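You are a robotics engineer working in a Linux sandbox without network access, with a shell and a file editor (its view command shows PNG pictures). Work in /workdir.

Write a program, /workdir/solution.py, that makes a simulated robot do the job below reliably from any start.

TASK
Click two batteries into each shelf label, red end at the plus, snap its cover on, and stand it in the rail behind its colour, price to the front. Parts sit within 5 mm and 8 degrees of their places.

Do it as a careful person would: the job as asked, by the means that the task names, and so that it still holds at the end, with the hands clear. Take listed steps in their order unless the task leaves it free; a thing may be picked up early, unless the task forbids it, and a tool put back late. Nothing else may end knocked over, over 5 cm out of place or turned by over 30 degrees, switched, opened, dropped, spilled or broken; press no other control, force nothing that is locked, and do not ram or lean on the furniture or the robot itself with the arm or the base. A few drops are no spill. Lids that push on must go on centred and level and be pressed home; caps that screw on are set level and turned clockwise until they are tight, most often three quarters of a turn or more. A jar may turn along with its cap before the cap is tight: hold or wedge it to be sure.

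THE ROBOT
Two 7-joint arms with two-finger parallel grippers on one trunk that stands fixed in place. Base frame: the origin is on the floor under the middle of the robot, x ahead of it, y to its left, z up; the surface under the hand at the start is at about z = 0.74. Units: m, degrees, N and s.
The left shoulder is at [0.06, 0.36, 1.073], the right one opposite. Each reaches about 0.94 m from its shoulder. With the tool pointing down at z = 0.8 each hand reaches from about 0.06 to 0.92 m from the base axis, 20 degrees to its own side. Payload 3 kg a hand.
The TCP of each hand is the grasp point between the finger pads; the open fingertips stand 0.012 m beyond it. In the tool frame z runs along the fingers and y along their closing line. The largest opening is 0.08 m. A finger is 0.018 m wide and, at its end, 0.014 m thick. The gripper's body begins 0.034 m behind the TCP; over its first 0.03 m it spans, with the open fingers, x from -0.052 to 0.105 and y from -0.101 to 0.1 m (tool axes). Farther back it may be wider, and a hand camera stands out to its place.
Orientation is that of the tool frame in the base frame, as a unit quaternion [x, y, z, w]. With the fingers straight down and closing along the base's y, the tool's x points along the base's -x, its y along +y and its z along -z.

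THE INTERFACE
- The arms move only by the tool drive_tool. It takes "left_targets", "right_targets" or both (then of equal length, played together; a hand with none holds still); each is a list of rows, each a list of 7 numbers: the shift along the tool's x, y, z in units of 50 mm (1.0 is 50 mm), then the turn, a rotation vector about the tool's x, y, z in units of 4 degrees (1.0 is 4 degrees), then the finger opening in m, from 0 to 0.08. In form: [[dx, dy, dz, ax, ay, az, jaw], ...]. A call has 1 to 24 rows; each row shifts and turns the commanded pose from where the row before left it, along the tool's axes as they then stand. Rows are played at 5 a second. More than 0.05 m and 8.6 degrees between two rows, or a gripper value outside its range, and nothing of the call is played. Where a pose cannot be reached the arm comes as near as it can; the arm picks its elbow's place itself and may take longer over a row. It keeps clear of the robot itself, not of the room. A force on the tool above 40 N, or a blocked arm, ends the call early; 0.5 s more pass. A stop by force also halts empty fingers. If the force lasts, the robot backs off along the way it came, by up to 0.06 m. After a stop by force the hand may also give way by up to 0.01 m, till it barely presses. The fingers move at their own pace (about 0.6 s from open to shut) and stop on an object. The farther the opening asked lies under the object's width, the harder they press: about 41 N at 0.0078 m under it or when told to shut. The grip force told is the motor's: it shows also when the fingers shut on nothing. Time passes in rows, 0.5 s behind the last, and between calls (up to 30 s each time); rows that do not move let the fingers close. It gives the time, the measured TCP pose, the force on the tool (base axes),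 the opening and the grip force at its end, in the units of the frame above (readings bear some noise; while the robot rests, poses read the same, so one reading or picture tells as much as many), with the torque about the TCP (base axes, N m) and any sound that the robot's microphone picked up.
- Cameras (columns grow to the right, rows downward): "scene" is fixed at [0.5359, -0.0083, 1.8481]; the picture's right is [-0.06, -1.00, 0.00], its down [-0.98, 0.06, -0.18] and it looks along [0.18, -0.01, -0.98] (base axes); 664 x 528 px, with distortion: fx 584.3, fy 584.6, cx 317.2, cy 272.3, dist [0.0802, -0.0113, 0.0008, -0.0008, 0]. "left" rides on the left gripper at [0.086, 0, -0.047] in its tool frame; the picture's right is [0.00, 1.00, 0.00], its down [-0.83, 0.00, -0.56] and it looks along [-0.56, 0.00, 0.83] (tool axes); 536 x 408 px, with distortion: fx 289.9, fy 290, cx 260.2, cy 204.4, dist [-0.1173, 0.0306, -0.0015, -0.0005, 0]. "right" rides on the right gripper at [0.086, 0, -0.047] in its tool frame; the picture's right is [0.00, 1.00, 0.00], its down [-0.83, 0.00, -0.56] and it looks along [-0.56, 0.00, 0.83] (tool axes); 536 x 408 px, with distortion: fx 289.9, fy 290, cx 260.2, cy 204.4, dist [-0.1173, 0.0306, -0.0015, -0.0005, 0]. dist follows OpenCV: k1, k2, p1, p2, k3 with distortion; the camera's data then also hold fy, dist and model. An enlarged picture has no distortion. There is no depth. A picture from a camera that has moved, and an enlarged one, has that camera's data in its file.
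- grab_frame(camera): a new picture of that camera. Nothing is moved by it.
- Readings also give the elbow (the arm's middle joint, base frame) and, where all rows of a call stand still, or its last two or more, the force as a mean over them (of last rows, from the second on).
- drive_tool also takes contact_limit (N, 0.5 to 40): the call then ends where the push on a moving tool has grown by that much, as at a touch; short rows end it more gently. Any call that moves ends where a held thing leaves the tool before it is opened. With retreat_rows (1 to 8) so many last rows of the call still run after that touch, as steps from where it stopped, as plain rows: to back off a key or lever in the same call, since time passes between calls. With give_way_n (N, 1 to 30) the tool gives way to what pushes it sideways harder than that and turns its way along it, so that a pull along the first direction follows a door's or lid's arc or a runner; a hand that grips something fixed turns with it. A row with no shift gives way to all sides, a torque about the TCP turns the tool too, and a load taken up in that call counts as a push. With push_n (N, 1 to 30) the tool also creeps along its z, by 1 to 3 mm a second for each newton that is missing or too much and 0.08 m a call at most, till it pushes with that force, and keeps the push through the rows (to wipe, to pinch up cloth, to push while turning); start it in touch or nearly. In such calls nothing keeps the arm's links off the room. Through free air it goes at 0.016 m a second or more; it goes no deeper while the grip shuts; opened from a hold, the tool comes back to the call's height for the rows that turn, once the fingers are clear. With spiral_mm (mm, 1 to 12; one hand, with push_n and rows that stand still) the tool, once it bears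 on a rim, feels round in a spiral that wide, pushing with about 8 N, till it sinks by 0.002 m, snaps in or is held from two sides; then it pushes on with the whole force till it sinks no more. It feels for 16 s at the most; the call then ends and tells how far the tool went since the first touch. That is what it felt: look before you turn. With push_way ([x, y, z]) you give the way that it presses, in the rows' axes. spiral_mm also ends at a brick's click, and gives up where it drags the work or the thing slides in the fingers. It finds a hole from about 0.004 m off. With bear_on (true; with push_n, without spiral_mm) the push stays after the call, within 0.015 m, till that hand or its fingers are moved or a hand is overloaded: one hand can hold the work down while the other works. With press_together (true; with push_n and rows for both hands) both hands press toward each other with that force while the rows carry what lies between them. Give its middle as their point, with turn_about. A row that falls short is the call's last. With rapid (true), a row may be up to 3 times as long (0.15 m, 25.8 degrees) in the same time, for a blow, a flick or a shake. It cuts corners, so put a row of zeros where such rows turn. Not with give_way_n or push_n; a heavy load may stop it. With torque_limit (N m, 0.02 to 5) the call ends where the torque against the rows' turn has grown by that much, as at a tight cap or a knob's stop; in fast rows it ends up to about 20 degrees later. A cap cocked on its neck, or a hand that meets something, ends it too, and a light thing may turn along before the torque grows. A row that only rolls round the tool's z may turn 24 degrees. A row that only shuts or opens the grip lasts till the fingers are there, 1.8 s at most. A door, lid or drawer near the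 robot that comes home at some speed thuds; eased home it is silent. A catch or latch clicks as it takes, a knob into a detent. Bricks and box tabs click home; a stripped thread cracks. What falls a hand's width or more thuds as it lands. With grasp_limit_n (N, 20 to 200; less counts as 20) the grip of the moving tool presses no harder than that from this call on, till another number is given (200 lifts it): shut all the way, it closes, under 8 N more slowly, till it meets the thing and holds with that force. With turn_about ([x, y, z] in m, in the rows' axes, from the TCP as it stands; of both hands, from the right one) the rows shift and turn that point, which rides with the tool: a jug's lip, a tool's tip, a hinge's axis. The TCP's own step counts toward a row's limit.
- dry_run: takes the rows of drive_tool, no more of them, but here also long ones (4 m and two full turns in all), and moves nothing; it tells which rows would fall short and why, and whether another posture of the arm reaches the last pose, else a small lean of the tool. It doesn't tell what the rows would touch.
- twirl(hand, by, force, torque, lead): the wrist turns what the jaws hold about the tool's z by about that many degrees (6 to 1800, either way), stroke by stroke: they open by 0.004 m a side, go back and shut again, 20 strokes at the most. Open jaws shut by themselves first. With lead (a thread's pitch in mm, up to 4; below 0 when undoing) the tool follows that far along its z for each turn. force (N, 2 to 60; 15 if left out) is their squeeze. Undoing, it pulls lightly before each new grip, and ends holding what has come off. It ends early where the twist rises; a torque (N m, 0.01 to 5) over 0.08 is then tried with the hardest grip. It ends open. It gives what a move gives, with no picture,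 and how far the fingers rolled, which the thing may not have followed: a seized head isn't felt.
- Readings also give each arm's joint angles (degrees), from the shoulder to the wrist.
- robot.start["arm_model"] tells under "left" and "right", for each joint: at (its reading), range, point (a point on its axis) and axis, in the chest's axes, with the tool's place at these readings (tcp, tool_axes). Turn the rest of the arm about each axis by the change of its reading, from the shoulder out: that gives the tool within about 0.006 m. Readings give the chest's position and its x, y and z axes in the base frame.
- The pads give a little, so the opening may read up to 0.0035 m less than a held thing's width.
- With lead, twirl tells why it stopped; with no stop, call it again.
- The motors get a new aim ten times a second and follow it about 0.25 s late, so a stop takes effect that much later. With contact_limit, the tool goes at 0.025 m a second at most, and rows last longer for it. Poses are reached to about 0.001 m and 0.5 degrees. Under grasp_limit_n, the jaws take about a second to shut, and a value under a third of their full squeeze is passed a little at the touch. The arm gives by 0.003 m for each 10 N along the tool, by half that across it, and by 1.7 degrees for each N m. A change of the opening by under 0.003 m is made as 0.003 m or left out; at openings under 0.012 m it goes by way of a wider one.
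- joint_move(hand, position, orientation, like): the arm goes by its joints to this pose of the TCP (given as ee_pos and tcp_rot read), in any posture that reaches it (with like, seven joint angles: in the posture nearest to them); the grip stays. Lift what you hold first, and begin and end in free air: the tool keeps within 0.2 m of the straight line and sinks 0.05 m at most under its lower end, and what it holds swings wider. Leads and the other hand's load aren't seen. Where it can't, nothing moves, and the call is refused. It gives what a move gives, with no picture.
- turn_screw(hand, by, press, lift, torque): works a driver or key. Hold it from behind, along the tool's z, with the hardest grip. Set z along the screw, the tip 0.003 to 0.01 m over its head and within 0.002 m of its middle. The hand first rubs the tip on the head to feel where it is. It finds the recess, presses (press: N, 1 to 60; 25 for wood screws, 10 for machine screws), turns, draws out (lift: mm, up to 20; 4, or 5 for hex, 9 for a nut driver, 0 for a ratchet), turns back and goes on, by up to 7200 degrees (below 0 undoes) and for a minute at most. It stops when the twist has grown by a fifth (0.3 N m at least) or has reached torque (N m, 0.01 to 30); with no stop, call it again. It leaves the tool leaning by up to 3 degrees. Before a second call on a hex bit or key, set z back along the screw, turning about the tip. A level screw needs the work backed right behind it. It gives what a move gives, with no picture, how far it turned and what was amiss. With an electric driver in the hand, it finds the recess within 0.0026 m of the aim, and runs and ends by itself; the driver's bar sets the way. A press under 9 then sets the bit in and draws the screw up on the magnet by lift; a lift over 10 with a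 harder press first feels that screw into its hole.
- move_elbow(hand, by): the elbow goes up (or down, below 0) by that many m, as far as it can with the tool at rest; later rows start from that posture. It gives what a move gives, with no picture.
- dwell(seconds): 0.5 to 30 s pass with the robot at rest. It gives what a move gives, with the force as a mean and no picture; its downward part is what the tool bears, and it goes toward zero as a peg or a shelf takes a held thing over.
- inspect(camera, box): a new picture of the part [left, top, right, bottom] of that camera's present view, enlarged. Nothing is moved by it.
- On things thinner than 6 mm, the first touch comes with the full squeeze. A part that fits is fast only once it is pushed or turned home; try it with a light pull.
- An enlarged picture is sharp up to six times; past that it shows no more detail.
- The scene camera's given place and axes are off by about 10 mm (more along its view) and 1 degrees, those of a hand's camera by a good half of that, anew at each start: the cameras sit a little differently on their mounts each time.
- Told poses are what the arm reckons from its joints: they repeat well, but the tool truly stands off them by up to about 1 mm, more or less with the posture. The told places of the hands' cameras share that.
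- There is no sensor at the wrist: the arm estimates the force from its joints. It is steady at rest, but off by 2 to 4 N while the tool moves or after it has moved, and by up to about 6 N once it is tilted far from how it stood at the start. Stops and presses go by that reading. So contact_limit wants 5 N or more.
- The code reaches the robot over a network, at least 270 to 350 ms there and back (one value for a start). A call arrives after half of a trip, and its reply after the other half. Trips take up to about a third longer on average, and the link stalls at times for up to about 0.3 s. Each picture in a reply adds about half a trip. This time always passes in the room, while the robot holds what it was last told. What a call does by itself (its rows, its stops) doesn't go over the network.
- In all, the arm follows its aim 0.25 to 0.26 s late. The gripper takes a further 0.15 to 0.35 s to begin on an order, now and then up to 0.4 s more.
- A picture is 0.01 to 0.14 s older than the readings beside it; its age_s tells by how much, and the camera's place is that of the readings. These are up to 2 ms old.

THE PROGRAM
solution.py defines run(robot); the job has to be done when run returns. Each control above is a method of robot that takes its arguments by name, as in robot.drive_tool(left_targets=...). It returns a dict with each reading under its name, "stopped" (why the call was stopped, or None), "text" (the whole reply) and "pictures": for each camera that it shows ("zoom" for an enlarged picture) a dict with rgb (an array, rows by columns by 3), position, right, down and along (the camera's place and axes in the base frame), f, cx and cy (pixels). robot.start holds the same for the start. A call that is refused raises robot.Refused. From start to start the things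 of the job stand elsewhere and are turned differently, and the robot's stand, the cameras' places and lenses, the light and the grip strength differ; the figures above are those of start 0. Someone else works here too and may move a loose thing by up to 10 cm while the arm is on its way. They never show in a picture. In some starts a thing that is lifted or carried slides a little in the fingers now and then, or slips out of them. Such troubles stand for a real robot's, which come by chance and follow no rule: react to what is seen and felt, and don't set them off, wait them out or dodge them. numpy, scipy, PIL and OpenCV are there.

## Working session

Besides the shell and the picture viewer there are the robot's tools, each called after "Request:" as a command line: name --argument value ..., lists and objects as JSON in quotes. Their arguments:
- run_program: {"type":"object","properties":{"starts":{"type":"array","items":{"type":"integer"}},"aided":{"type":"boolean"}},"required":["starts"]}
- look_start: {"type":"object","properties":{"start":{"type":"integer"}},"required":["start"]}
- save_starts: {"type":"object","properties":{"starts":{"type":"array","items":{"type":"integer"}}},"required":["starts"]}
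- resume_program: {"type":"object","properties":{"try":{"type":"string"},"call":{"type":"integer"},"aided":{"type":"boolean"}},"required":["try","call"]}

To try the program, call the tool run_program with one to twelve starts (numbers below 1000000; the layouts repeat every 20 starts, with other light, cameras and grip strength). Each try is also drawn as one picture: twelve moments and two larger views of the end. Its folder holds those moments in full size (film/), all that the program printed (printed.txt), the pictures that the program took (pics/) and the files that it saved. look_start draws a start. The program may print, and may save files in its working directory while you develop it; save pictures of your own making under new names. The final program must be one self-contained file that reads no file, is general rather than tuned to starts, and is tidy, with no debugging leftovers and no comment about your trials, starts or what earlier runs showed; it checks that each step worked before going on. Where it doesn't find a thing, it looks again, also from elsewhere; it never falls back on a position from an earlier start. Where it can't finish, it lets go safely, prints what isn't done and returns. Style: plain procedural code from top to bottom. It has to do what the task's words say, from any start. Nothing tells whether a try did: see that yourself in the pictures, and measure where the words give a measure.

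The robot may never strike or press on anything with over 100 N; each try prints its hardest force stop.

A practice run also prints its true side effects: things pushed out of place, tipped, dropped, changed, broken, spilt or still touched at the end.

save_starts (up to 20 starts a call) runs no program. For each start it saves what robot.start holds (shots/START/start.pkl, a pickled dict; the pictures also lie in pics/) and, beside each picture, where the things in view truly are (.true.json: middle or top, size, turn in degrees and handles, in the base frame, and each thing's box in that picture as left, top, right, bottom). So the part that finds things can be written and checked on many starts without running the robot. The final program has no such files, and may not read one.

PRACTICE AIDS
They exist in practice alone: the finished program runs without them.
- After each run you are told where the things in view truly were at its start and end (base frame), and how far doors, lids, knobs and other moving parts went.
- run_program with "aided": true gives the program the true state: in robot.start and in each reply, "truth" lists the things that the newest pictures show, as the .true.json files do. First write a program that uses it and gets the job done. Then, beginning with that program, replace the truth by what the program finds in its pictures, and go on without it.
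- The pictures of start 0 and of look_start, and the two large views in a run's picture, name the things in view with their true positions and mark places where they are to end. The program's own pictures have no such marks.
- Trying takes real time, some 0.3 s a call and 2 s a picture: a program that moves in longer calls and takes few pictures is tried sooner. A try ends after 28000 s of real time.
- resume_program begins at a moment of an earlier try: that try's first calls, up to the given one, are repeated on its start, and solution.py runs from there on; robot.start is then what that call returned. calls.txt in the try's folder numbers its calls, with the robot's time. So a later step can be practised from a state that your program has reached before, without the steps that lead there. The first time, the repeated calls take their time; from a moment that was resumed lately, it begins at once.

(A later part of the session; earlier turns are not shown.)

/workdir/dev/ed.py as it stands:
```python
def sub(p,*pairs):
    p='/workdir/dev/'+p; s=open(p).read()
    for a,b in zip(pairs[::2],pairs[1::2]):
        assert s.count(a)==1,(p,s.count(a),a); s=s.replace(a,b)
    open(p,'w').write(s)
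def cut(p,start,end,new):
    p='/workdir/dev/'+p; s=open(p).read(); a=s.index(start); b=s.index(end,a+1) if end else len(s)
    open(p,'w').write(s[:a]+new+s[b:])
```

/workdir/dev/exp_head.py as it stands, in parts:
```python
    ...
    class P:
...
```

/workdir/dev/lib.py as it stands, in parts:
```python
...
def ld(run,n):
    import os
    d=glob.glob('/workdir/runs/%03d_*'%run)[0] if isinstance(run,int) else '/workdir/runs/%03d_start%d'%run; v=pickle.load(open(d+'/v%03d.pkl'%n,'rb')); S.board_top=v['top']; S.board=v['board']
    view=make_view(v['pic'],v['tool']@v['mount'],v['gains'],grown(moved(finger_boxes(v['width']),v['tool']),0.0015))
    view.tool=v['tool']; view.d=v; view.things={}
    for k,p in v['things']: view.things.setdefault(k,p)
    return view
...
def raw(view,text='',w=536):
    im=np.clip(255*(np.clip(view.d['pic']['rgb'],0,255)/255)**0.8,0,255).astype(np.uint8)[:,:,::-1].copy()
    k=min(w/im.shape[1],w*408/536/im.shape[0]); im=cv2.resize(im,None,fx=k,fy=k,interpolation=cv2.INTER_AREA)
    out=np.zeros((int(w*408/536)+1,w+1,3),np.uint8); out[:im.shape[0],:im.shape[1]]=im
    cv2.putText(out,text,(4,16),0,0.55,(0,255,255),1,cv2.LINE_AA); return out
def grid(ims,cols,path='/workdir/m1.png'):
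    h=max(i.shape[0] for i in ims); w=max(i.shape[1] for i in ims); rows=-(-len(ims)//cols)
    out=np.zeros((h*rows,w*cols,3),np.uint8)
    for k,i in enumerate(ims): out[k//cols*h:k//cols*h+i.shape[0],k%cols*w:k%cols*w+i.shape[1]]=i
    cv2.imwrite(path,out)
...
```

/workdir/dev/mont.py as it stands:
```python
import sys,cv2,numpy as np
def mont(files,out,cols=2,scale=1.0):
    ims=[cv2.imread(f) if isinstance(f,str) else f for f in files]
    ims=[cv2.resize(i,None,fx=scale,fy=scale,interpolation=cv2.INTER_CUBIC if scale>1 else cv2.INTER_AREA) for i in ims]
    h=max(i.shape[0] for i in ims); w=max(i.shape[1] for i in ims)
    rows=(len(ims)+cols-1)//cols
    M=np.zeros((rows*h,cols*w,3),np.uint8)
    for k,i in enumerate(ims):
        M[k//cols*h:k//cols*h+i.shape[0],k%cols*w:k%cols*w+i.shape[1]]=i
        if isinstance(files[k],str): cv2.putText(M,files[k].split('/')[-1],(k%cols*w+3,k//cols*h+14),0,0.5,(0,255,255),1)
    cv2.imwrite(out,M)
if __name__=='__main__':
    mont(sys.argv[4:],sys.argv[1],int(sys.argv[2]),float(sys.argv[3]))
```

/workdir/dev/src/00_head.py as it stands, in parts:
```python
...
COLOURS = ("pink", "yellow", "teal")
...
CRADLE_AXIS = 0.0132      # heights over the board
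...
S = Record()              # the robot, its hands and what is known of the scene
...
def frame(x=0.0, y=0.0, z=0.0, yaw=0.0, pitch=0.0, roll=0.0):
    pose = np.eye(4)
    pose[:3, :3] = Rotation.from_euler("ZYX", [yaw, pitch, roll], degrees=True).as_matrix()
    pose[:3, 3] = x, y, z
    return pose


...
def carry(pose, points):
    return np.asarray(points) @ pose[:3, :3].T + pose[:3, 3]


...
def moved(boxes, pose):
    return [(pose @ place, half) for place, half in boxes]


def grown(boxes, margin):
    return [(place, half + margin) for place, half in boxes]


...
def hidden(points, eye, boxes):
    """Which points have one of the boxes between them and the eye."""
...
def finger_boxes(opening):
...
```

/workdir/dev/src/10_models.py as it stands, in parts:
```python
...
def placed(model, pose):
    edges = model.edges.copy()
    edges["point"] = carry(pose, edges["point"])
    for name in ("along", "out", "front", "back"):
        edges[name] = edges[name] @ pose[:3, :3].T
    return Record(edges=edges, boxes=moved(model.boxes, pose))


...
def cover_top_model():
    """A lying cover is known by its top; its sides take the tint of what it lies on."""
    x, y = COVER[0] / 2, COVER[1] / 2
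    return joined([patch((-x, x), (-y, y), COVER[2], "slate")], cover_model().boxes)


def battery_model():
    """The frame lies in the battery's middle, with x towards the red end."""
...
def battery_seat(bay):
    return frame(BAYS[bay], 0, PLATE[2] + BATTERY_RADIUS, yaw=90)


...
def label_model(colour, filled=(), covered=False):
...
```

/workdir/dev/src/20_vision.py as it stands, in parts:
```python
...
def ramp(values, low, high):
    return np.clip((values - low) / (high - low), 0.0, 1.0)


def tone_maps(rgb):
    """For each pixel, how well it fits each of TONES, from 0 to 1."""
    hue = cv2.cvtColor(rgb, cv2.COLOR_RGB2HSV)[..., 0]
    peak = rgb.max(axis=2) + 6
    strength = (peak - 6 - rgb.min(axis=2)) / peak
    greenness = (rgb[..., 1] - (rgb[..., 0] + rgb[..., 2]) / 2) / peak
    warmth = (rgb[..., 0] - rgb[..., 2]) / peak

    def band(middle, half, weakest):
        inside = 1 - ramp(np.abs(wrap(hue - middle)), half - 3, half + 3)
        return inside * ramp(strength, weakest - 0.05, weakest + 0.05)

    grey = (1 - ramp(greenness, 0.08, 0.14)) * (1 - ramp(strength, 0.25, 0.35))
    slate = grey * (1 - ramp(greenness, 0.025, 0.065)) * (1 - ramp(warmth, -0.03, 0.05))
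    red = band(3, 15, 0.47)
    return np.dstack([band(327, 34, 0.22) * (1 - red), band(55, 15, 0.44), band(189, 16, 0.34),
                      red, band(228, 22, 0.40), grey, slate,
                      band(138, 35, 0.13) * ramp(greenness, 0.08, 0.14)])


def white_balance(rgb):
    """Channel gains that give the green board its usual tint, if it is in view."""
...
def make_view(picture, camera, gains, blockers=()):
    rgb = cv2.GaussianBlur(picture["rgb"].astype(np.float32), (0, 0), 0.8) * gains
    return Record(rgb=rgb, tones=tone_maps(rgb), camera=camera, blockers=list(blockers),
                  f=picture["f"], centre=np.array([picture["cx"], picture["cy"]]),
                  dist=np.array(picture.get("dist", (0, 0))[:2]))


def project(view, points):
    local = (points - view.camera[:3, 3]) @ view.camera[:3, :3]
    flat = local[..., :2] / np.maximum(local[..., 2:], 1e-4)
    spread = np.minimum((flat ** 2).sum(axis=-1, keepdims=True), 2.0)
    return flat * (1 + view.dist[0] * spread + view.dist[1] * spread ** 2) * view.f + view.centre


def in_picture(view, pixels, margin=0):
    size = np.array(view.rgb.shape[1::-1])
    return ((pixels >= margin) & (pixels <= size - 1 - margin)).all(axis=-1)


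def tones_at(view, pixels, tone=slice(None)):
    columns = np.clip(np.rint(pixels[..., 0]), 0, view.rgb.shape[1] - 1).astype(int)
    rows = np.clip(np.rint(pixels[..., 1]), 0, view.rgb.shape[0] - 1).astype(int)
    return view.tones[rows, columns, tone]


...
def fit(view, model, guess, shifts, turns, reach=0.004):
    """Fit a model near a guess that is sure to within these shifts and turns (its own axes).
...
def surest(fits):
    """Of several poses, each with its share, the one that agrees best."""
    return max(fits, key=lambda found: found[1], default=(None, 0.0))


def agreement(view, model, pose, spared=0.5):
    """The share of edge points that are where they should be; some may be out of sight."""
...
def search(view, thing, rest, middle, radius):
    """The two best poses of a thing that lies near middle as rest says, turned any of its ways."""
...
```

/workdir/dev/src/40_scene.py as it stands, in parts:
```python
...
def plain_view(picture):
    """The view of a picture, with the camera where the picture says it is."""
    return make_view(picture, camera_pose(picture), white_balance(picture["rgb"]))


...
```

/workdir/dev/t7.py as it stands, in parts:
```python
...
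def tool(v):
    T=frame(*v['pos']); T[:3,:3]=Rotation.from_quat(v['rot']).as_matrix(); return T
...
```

Request:
save_starts --starts '[140,141,142,143,144,145,146,147,148,149,150,151,152,153,154,155,156,157,158,159]'

```text
shots/140: start.pkl, pics/000_scene.true.json, pics/000_right.true.json, pics/000_left.true.json
shots/141: start.pkl, pics/000_scene.true.json, pics/000_right.true.json, pics/000_left.true.json
shots/142: start.pkl, pics/000_scene.true.json, pics/000_right.true.json, pics/000_left.true.json
shots/143: start.pkl, pics/000_scene.true.json, pics/000_right.true.json, pics/000_left.true.json
shots/144: start.pkl, pics/000_scene.true.json, pics/000_right.true.json, pics/000_left.true.json
shots/145: start.pkl, pics/000_scene.true.json, pics/000_right.true.json, pics/000_left.true.json
shots/146: start.pkl, pics/000_scene.true.json, pics/000_right.true.json, pics/000_left.true.json
shots/147: start.pkl, pics/000_scene.true.json, pics/000_right.true.json, pics/000_left.true.json
shots/148: start.pkl, pics/000_scene.true.json, pics/000_right.true.json, pics/000_left.true.json
shots/149: start.pkl, pics/000_scene.true.json, pics/000_right.true.json, pics/000_left.true.json
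shots/150: start.pkl, pics/000_scene.true.json, pics/000_right.true.json, pics/000_left.true.json
shots/151: start.pkl, pics/000_scene.true.json, pics/000_right.true.json, pics/000_left.true.json
shots/152: start.pkl, pics/000_scene.true.json, pics/000_right.true.json, pics/000_left.true.json
shots/153: start.pkl, pics/000_scene.true.json, pics/000_right.true.json, pics/000_left.true.json
shots/154: start.pkl, pics/000_scene.true.json, pics/000_right.true.json, pics/000_left.true.json
shots/155: start.pkl, pics/000_scene.true.json, pics/000_right.true.json, pics/000_left.true.json
shots/156: start.pkl, pics/000_scene.true.json, pics/000_right.true.json, pics/000_left.true.json
shots/157: start.pkl, pics/000_scene.true.json, pics/000_right.true.json, pics/000_left.true.json
shots/158: start.pkl, pics/000_scene.true.json, pics/000_right.true.json, pics/000_left.true.json
shots/159: start.pkl, pics/000_scene.true.json, pics/000_right.true.json, pics/000_left.true.json
```

```bash
cd /workdir/dev; cat > t25.py <<'E'
exec(open('lib.py').read())
import json,os
S.board_top=0.748
rows=[]; crops=[]
def sample(v,raw,p,tag,s):
    px=project(v,np.array([p]))
    if not in_picture(v,px,8)[0]: return
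    if len(v.blockers) and hidden(np.array([p]),v.camera[:3,3],grown(v.blockers,0.01))[0]: return
    c,r=np.rint(px[0]).astype(int); col=np.median(v.rgb[r-1:r+2,c-1:c+2].reshape(-1,3),axis=0); rc=np.median(raw[r-1:r+2,c-1:c+2].reshape(-1,3),axis=0)
    rows.append((tag,s,col,rc))
def do(v,raw,truth,s):
    for t in truth:
        if t['name']=='shelf label' and t['centre'][2]<0.76 and t.get('tilt',0)==0:
            T=frame(*t['centre'][:2],0.748,t['yaw']-90); sample(v,raw,carry(T,(0.027,0,0.008)),'label',s)
        if t['name']=='battery cover' and t['centre'][2]<0.757:
            sample(v,raw,np.array(t['centre'])+(0,0,0.007),'cover',s)
for d in sorted(glob.glob('/workdir/runs/02[01]_*')+glob.glob('/workdir/runs/01[89]_*')):
    run=(int(d.split('/')[-1][:3]),int(d.split('start')[1]))
    m={}
    for k in range(17,40):
        if os.path.exists(d+'/v%03d.pkl'%k): x=pickle.load(open(d+'/v%03d.pkl'%k,'rb')); m[x['hand']]=x['mount']
    for n in range(1,17):
        v=ld(run,n); v.camera=v.tool@m.get(v.d['hand'],v.d['mount']); do(v,v.d['pic']['rgb'],v.d['truth'],run+(n,))
for s in list(range(20))+list(range(100,160)):
    st=pickle.load(open('/workdir/shots/%d/start.pkl'%s,'rb'))
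    for cam in ('left','right'):
        v=plain_view(st['pictures'][cam]); v.blockers=moved(finger_boxes(0.08),frame(*st[cam+'_ee_pos'],0,180))
        tr=json.load(open('/workdir/shots/%d/pics/000_%s.true.json'%(s,cam))); tr=tr['things'] if isinstance(tr,dict) else tr
        do(v,st['pictures'][cam]['rgb'],tr,(s,cam))
pickle.dump(rows,open('rows.pkl','wb')); print(len(rows))
E
python3 t25.py; cat > t26.py <<'E'
exec(open('lib.py').read())
rows=pickle.load(open('rows.pkl','rb'))
im=np.full((700,1500,3),255,np.uint8)
for tag,s,c,rc in rows:
    h=cv2.cvtColor(np.float32([[c]]),cv2.COLOR_RGB2HSV)[0,0,0]; pk=c.max()+6; st=(c.max()-c.min())/pk
    col=tuple(int(x) for x in np.clip(c[::-1]*0.8,0,255))
    cv2.circle(im,(int((h+60)%360*2.2),int(680-st*800)),3,col if tag=='label' else (0,0,0),-1 if tag=='label' else 1)
    cv2.circle(im,(830+int(rc.max()*2.5),int(680-st*800)),3,col if tag=='label' else (0,0,0),-1 if tag=='label' else 1)
for k in range(9): cv2.line(im,(0,680-k*80),(1500,680-k*80),(200,200,200)); cv2.putText(im,'%.1f'%(k/10),(0,680-k*80),0,0.5,(0,0,0))
for h in range(0,360,30): cv2.putText(im,str(h),(int((h+60)%360*2.2),698),0,0.4,(0,0,0))
for h in range(0,256,25): cv2.putText(im,str(h),(830+int(h*2.5),698),0,0.4,(0,0,0))
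cv2.imwrite('/workdir/m1.png',im)
E
python3 t26.py
```

```text
1023
```

View /workdir/m1.png

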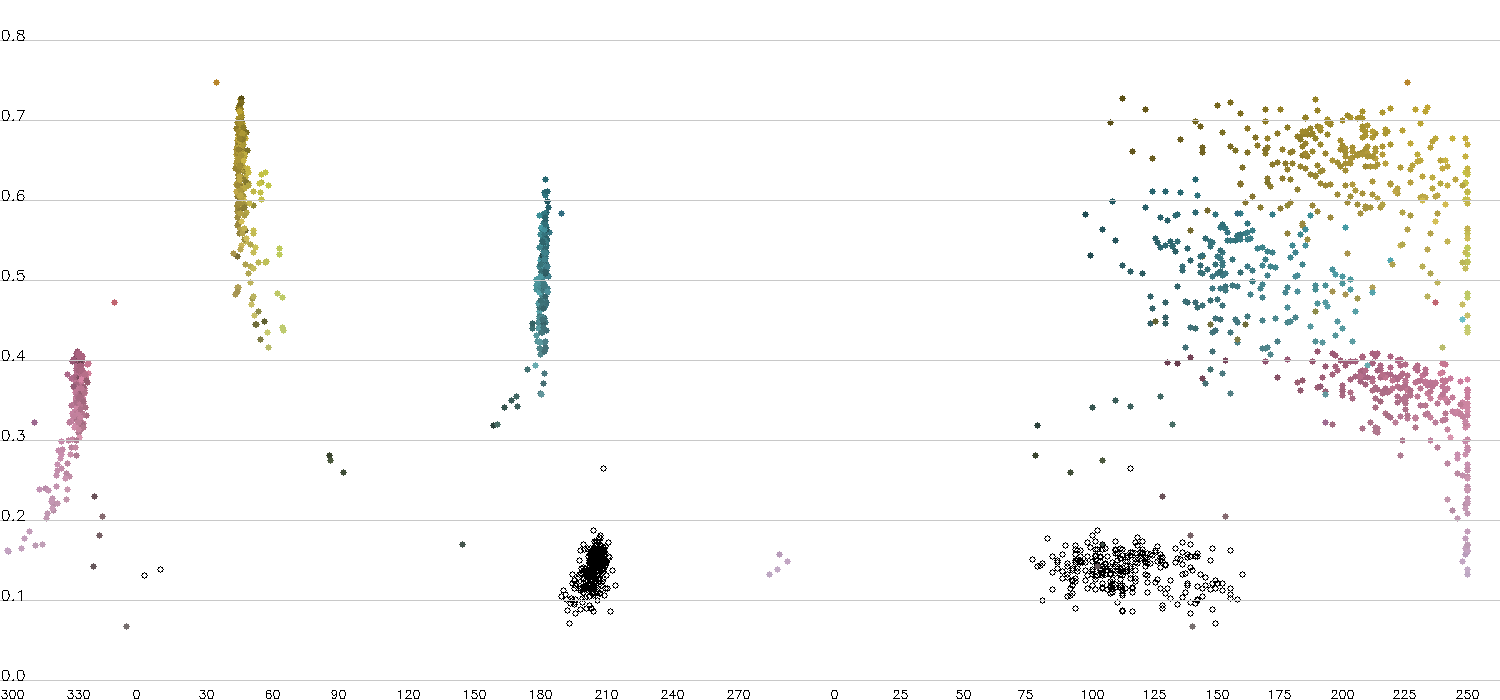

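```bash
cd /workdir/dev; cat > reg.py <<'E'
# regression of shares at true poses over saved views
exec(open('lib.py').read())
import os, multiprocessing as mp
def one(d):
    run=(int(d.split('/')[-1][:3]),int(d.split('start')[1])); out=[]; m={}
    N=len(glob.glob(d+'/v*.pkl'))
    for k in range(17,min(N,60)):
        x=pickle.load(open(d+'/v%03d.pkl'%k,'rb')); m[x['hand']]=x['mount']; top=x['top']
    for n in range(1,min(N,75)):
        v=ld(run,n); v.camera=v.tool@m.get(v.d['hand'],v.d['mount']); S.board_top=top; tr=v.d['truth']
        kind='far' if 'dist' in v.d['pic'] and np.any(v.dist) else 'near'
        if v.d['hold'] is not None: continue
        for t in tr:
            c=np.array(t['centre'])
            if not in_picture(v,project(v,c+np.array([[0.035,0.035,0],[-0.035,-0.035,0],[0.035,-0.035,0],[-0.035,0.035,0]])*(0.5 if t['name']=='battery' else 1)),5).all(): continue
            if hidden(c[None],v.camera[:3,3],grown(v.blockers,0.02))[0]: continue
            if t['name']=='shelf label' and c[2]<0.757 and t['tilt']==0:
                T=frame(*c[:2],top,t['yaw']-90); near=[u for u in tr if norm(np.array(u['centre'])[:2]-c[:2])<0.035]
                cov=any(u['name']=='battery cover' for u in near); filled=[b for b in (0,1) if any(u['name']=='battery' and norm(np.array(u['centre'])-(T@battery_seat(b))[:3,3])<0.004 for u in near)]
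                col=COLOURS[np.argmax([tones_at(v,project(v,carry(T,[(x,y,0.008) for x in (0.028,-0.036) for y in (-0.02,0,0.02)])))[:,k].sum() for k in range(3)])]
                f=fit(v,label_model(col,filled,cov),T,(0.005,0.005,0),(0,0,5),0.004); out.append((kind,col+('+c' if cov else ''),run,n,f[1]))
            if t['name']=='battery cover' and c[2]<0.757:
                f=surest(fit(v,cover_top_model(),frame(*c[:2],top,t['yaw']+a),(0.005,0.005,0),(0,0,5),0.004) for a in (90,)); out.append((kind,'cover',run,n,f[1]))
            if t['name']=='battery' and 0.76<c[2]<0.762 and not any(u['name']=='shelf label' and norm(np.array(u['centre'])-c)<0.04 for u in tr):
                f=fit(v,battery_model(),frame(*c[:2],top+CRADLE_AXIS,t['yaw']),(0.005,0.005,0),(0,0,5),0.004); out.append((kind,'battery',run,n,f[1]))
    return out
if __name__=='__main__':
    ds=sorted(sum([glob.glob('/workdir/runs/%03d_*'%int(a)) for a in sys.argv[1:]],[]))
    with mp.Pool(min(8,os.cpu_count())) as p: R=sum(p.map(one,ds),[])
    for key in sorted({r[:2] for r in R}):
        x=sorted([r for r in R if r[:2]==key],key=lambda r:r[4]); s=np.array([r[4] for r in x])
        print(key,len(s),'p0 p2 p10 p50',np.percentile(s,(0,2,10,50)),'<.65:',(s<0.65).sum(),[(r[2],r[3]) for r in x[:4]])
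E
nproc; time OMP_NUM_THREADS=1 python3 reg.py 19 20 21
python3 - <<'E'
from ed import *
sub('src/20_vision.py','''    warmth = (rgb[..., 0] - rgb[..., 2]) / peak
''','''    warmth = (rgb[..., 0] - rgb[..., 2]) / peak
    glare = ramp(peak, 235, 255)          # overexposed colours are paler
''','''    grey = (1 - ramp(greenness, 0.08, 0.14)) * (1 - ramp(strength, 0.25, 0.35))
    slate = grey * (1 - ramp(greenness, 0.025, 0.065)) * (1 - ramp(warmth, -0.03, 0.05))
    red = band(3, 15, 0.47)
    return np.dstack([band(327, 34, 0.22) * (1 - red), band(55, 15, 0.44), band(189, 16, 0.34),
                      red, band(228, 22, 0.40), grey, slate,
                      band(138, 35, 0.13) * ramp(greenness, 0.08, 0.14)])
''','''    red = band(3, 15, 0.47)
    pink = band(325, 36, 0.22 - 0.15 * glare) * (1 - red)
    grey = (1 - ramp(greenness, 0.08, 0.14)) * (1 - ramp(strength, 0.25, 0.35)) * (1 - pink * glare)
    slate = grey * (1 - ramp(greenness, 0.025, 0.065)) * (1 - ramp(warmth, -0.03, 0.05))
    return np.dstack([pink, band(55, 15, 0.44 - 0.1 * glare), band(189, 16, 0.30), red,
                      band(228, 22, 0.40), grey, slate, band(138, 35, 0.13) * ramp(greenness, 0.08, 0.14)])
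''','''    rgb = cv2.GaussianBlur(picture["rgb"].astype(np.float32), (0, 0), 0.8) * gains
''','''    rgb = cv2.GaussianBlur(picture["rgb"].astype(np.float32), (0, 0), 0.8)
    rgb *= gains ** (1 - ramp(rgb.max(axis=2, keepdims=True), 235, 252))
''')
E
time OMP_NUM_THREADS=1 python3 reg.py 19 20 21
```

```text
2
('far', 'battery') 207 p0 p2 p10 p50 [0.   0.   0.12 0.89] <.65: 28 [((21, 29), 1), ((21, 29), 1), ((21, 29), 2), ((21, 29), 24)]
('far', 'cover') 125 p0 p2 p10 p50 [0.89 0.94 0.97 1.  ] <.65: 0 [((19, 11), 39), ((21, 29), 51), ((21, 29), 27), ((19, 15), 3)]
('far', 'pink') 85 p0 p2 p10 p50 [0.3  0.38 0.64 0.82] <.65: 11 [((21, 20), 59), ((21, 20), 3), ((21, 20), 51), ((21, 20), 55)]
('far', 'pink+c') 3 p0 p2 p10 p50 [0.46 0.47 0.48 0.57] <.65: 3 [((19, 11), 61), ((19, 11), 71), ((19, 11), 56)]
('far', 'teal') 78 p0 p2 p10 p50 [0.17 0.18 0.62 0.74] <.65: 12 [((21, 29), 11), ((21, 29), 41), ((21, 29), 2), ((21, 29), 33)]
('far', 'teal+c') 5 p0 p2 p10 p50 [0.78 0.78 0.79 0.91] <.65: 0 [((19, 11), 51), ((19, 11), 66), ((19, 11), 62), ((19, 11), 57)]
('far', 'yellow') 64 p0 p2 p10 p50 [0.25 0.38 0.59 0.81] <.65: 9 [((21, 29), 32), ((21, 29), 56), ((21, 29), 41), ((21, 27), 54)]
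('near', 'battery') 152 p0 p2 p10 p50 [0.   0.   0.47 0.94] <.65: 22 [((20, 10), 29), ((20, 11), 29), ((20, 13), 29), ((20, 13), 29)]
('near', 'cover') 30 p0 p2 p10 p50 [0.47 0.49 0.71 0.89] <.65: 3 [((20, 19), 73), ((20, 19), 71), ((20, 19), 41), ((21, 20), 25)]
('near', 'pink') 145 p0 p2 p10 p50 [0.63 0.81 0.91 0.99] <.65: 1 [((21, 21), 8), ((21, 21), 5), ((20, 19), 61), ((21, 21), 61)]
('near', 'pink+c') 26 p0 p2 p10 p50 [0.91 0.94 0.99 1.  ] <.65: 0 [((20, 10), 43), ((20, 10), 44), ((20, 13), 59), ((20, 5), 59)]
('near', 'teal') 59 p0 p2 p10 p50 [0.83 0.85 0.92 0.97] <.65: 0 [((21, 24), 31), ((20, 19), 40), ((21, 20), 5), ((21, 23), 33)]
('near', 'teal+c') 37 p0 p2 p10 p50 [0.79 0.81 0.81 0.99] <.65: 0 [((19, 11), 74), ((19, 11), 49), ((19, 11), 54), ((19, 11), 59)]
('near', 'yellow') 172 p0 p2 p10 p50 [0.14 0.15 0.28 0.97] <.65: 30 [((21, 29), 39), ((21, 29), 55), ((21, 29), 31), ((21, 29), 63)]
('near', 'yellow+c') 32 p0 p2 p10 p50 [0.8  0.8  0.93 1.  ] <.65: 0 [((20, 11), 28), ((19, 11), 28), ((21, 24), 26), ((20, 10), 28)]
('far', 'battery') 207 p0 p2 p10 p50 [0.   0.   0.12 0.89] <.65: 28 [((21, 29), 1), ((21, 29), 1), ((21, 29), 2), ((21, 29), 24)]
('far', 'cover') 125 p0 p2 p10 p50 [0.89 0.94 0.97 1.  ] <.65: 0 [((19, 11), 39), ((21, 29), 51), ((21, 29), 27), ((19, 15), 3)]
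('far', 'pink') 85 p0 p2 p10 p50 [0.63 0.65 0.7  0.83] <.65: 3 [((21, 27), 63), ((21, 24), 2), ((21, 26), 2), ((19, 0), 2)]
('far', 'teal') 78 p0 p2 p10 p50 [0.18 0.2  0.62 0.75] <.65: 11 [((21, 29), 11), ((21, 29), 2), ((21, 29), 33), ((21, 29), 41)]
('far', 'teal+c') 8 p0 p2 p10 p50 [0.76 0.78 0.83 0.92] <.65: 0 [((19, 11), 61), ((19, 11), 51), ((19, 11), 66), ((19, 11), 62)]
('far', 'yellow') 64 p0 p2 p10 p50 [0.25 0.38 0.59 0.81] <.65: 8 [((21, 29), 32), ((21, 29), 56), ((21, 29), 41), ((21, 27), 54)]
('near', 'battery') 152 p0 p2 p10 p50 [0.   0.   0.47 0.94] <.65: 22 [((20, 10), 29), ((20, 11), 29), ((20, 13), 29), ((20, 13), 29)]
('near', 'cover') 30 p0 p2 p10 p50 [0.47 0.49 0.71 0.89] <.65: 3 [((20, 19), 73), ((20, 19), 71), ((20, 19), 41), ((21, 20), 25)]
('near', 'pink') 145 p0 p2 p10 p50 [0.8  0.86 0.93 0.99] <.65: 0 [((20, 19), 61), ((20, 19), 5), ((21, 29), 5), ((21, 20), 61)]
('near', 'pink+c') 26 p0 p2 p10 p50 [0.91 0.94 0.99 1.  ] <.65: 0 [((20, 10), 43), ((20, 10), 44), ((20, 13), 59), ((20, 5), 59)]
('near', 'teal') 59 p0 p2 p10 p50 [0.82 0.84 0.93 0.98] <.65: 0 [((21, 24), 31), ((20, 19), 40), ((21, 20), 5), ((21, 23), 33)]
('near', 'teal+c') 37 p0 p2 p10 p50 [0.79 0.8  0.81 0.99] <.65: 0 [((19, 11), 74), ((19, 11), 59), ((19, 11), 49), ((19, 11), 54)]
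('near', 'yellow') 172 p0 p2 p10 p50 [0.14 0.15 0.28 0.97] <.65: 30 [((21, 29), 39), ((21, 29), 55), ((21, 29), 31), ((21, 29), 63)]
('near', 'yellow+c') 32 p0 p2 p10 p50 [0.8  0.8  0.93 1.  ] <.65: 0 [((20, 11), 28), ((19, 11), 28), ((21, 24), 26), ((20, 10), 28)]
real	1m7.145s
user	1m56.055s
sys	0m1.149s

real	1m16.211s
user	2m17.071s
sys	0m0.904s
```

```bash
cd /workdir; cat runs/0{19,20,21}_*/log.txt | grep "load " | python3 -c "
import sys,re,numpy as np
np.set_printoptions(precision=2,suppress=True,linewidth=200)
R={}
for l in sys.stdin:
    m=re.search(r'load (.*) change \[(.*?)\] \[.*?\] err \[(.*?)\].*tilt (\d+) \[(.*?)\] w',l)
    if not m: continue
    k=m.group(1).split()[-1]; c=np.array(m.group(2).split(),float); e=np.array(m.group(3).split(),float); f=[float(x) for x in m.group(5).split(',')]
    R.setdefault(k,[]).append(np.r_[c[0],c[2],c[4],e,f[-1],len(f)])
for k,v in R.items():
    v=np.array(v); print(k,len(v)); print(np.percentile(v,(0,5,50,95,100),axis=0)); print(v[(abs(v[:,0])>1.2)|(abs(v[:,2])>2)|(v[:,6]<0.6)])
"
```

```text
label 106
[[-1.9  -1.   -2.4  -1.4  -1.3  -2.1   0.36  1.  ]
 [-0.7  -0.5  -0.3  -1.15 -0.9  -1.38  0.76  1.  ]
 [-0.    0.2   0.1  -0.   -0.1  -0.2   0.99  1.  ]
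 [ 0.9   1.    0.67  1.18  0.95  0.67  1.    4.  ]
 [ 1.    3.    0.8   1.6   1.3   1.5   1.    4.  ]]
[[-1.4   0.3   0.3   0.9  -0.1  -0.5   0.93  1.  ]
 [ 0.8   3.   -2.4  -0.7  -0.9  -0.6   0.99  1.  ]
 [-1.9   0.9  -0.   -0.    0.7  -1.4   1.    1.  ]
 [-0.3  -0.3   0.5   0.3  -0.4  -0.4   0.36  4.  ]
 [ 0.4  -0.    0.3  -0.4  -0.3  -0.    0.51  4.  ]
 [ 0.7   0.3  -0.1   0.1  -0.5  -0.4   0.49  4.  ]
 [ 0.9  -0.5   0.1   0.4  -0.4   0.1   0.49  4.  ]]
battery 104
[[-1.9  -0.6  -1.   -1.6  -2.4  -3.9   0.61  1.  ]
 [-1.28 -0.3  -0.58 -0.68 -1.4  -1.27  0.7   1.  ]
 [-0.25  0.1   0.2   0.6  -0.1  -0.    0.83  1.  ]
 [ 0.5   1.22 11.12  2.57  0.98  0.8   0.89  4.  ]
 [ 1.9   3.6  17.    4.7   1.8   1.3   0.93  4.  ]]
[[ 1.4   0.1   0.6   1.    0.9  -0.7   0.89  1.  ]
 [-1.3  -0.2   0.4   1.   -0.8   0.8   0.83  1.  ]
 [-1.4  -0.4  -0.5  -1.1  -0.8   0.2   0.84  1.  ]
 [-1.9  -0.4  -0.6  -0.2  -0.3   0.2   0.84  4.  ]
 [-1.8  -0.1   0.7   1.5   1.3  -0.1   0.86  4.  ]
 [-1.5   0.    0.1   1.8   1.   -0.    0.84  4.  ]
 [ 1.5   1.3  11.2   2.9  -1.4  -1.3   0.83  4.  ]
 [ 0.2   2.2  10.7   1.6  -2.4  -2.1   0.76  4.  ]
 [ 0.5   1.5  17.    3.4   0.   -3.9   0.61  4.  ]
 [ 1.3   1.8  13.8   4.7  -0.2  -1.6   0.83  4.  ]
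 [ 0.1   2.7  13.    3.   -0.7  -2.9   0.7   4.  ]
 [-1.4   3.6  13.5   1.4  -0.3  -3.9   0.7   4.  ]
 [ 1.9   0.8  12.3   4.7   0.6  -0.9   0.83  4.  ]]
cover 49
[[-1.2  -2.8  -6.4  -1.3  -1.8  -1.6   0.45  1.  ]
 [-0.78 -1.22 -0.26 -1.16 -1.4  -0.96  0.65  1.  ]
 [ 0.1  -0.1   0.8   0.   -0.2   0.1   0.87  1.  ]
 [ 0.92  0.76  1.46  0.76  0.7   0.56  0.92  4.  ]
 [ 1.5   5.2   1.6   1.    0.8   2.9   0.95  4.  ]]
[[ 0.5  -1.3   1.1   0.8  -0.3   0.4   0.59  4.  ]
 [-0.4   0.4   0.7  -0.    0.2   0.2   0.59  4.  ]
 [ 1.5  -2.8  -6.4  -0.4   0.2   2.9   0.45  4.  ]]
```

```bash
cd /workdir/dev; cat > t27.py <<'E'
exec(open('lib.py').read())
import re
out=[]
for d in sorted(glob.glob('/workdir/runs/02[01]_*')+glob.glob('/workdir/runs/019_*')):
    run=(int(d.split('/')[-1][:3]),int(d.split('start')[1])); L=open(d+'/log.txt').read()
    for m in re.finditer(r'look (\d+) \w+ q.*\n.*load battery.*\n.*sight \w+ label.*err \[(.*?)\]',L):
        v=ld(run,int(m.group(1))); hold=v.d['hold']; P=v.tool@hold
        t=min([t for t in v.d['truth'] if t['name']=='battery'],key=lambda t:norm(np.array(t['centre'])-P[:3,3]))
        e=np.array(m.group(2).split(),float)*[1,1,0]/1000
        true=carry(inv(v.tool),np.array(t['centre'])+e)
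        model=placed(battery_model(),hold)
        p,s=fit(v,model,v.tool,(0.003,0.0003,0.001),(0.3,3,0.3)); h1=inv(v.tool)@p@hold
        p2,s2=fit(v,model,v.tool,(0.004,0.0003,0),(0,0,0)); h2=inv(v.tool)@p2@hold
        out.append(np.r_[run[1],int(m.group(1)),hold[0,0],(true-hold[:3,3])[[0,2]]*1000,(h1-hold)[[0,2],3]*1000,s,(h2-hold)[0,3]*1000,s2,agreement(v,model,v.tool)])
o=np.array(out); np.save('o27.npy',o)
for sg in (1,-1):
    x=o[o[:,2]*sg>0]; print(sg,len(x),'true dx,dz | fit dx,dz,s | xfit,s | s0'); print(np.percentile(x[:,3:],(0,10,50,90,100),axis=0)); print('corr',np.corrcoef(x[:,3],x[:,5])[0,1],np.corrcoef(x[:,3],x[:,8])[0,1],'rms',x[:,3].std(),(x[:,3]-x[:,5]).std(),(x[:,3]-x[:,8]).std())
print(o[(abs(o[:,3])>1.6)|(abs(o[:,4])>1.8)|(abs(o[:,8])>1.6)])
E
python3 t27.py
```

```text
1 49 true dx,dz | fit dx,dz,s | xfit,s | s0
[[-0.95 -0.66 -1.67 -0.57  0.75 -1.92  0.75  0.38]
 [-0.53 -0.52 -1.03 -0.18  0.78 -1.17  0.78  0.47]
 [ 0.52  0.23 -0.22  0.19  0.84 -0.16  0.83  0.78]
 [ 1.25  0.8   0.25  0.52  0.89  0.78  0.89  0.89]
 [ 1.55  1.4   0.81  0.76  0.89  1.58  0.94  0.89]]
corr 0.526093902906645 0.4152788210634557 rms 0.6465166965793269 0.5783941096576882 0.7684659161414901
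-1 52 true dx,dz | fit dx,dz,s | xfit,s | s0
[[-1.6  -1.19 -1.95 -0.43  0.38 -2.38  0.38  0.28]
 [-1.3  -0.46 -0.79 -0.23  0.64 -0.92  0.69  0.53]
 [-0.47 -0.01 -0.2   0.04  0.81 -0.13  0.81  0.75]
 [ 0.46  0.76  0.38  0.28  0.89  0.52  0.89  0.86]
 [ 0.98  1.37  1.47  0.71  0.93  1.46  0.93  0.89]]
corr 0.30414088251590377 0.3531228890878635 rms 0.6429475135926981 0.7172640539191537 0.7383401958668065
[[19.   36.   -1.   -0.9  -0.2  -1.45 -0.36  0.84 -1.77  0.78  0.28]
 [ 5.   36.   -1.   -1.6  -0.2  -1.95 -0.43  0.78 -2.38  0.78  0.28]
 [20.   39.    1.   -0.95 -0.04 -1.67 -0.07  0.79 -1.92  0.83  0.44]]
```

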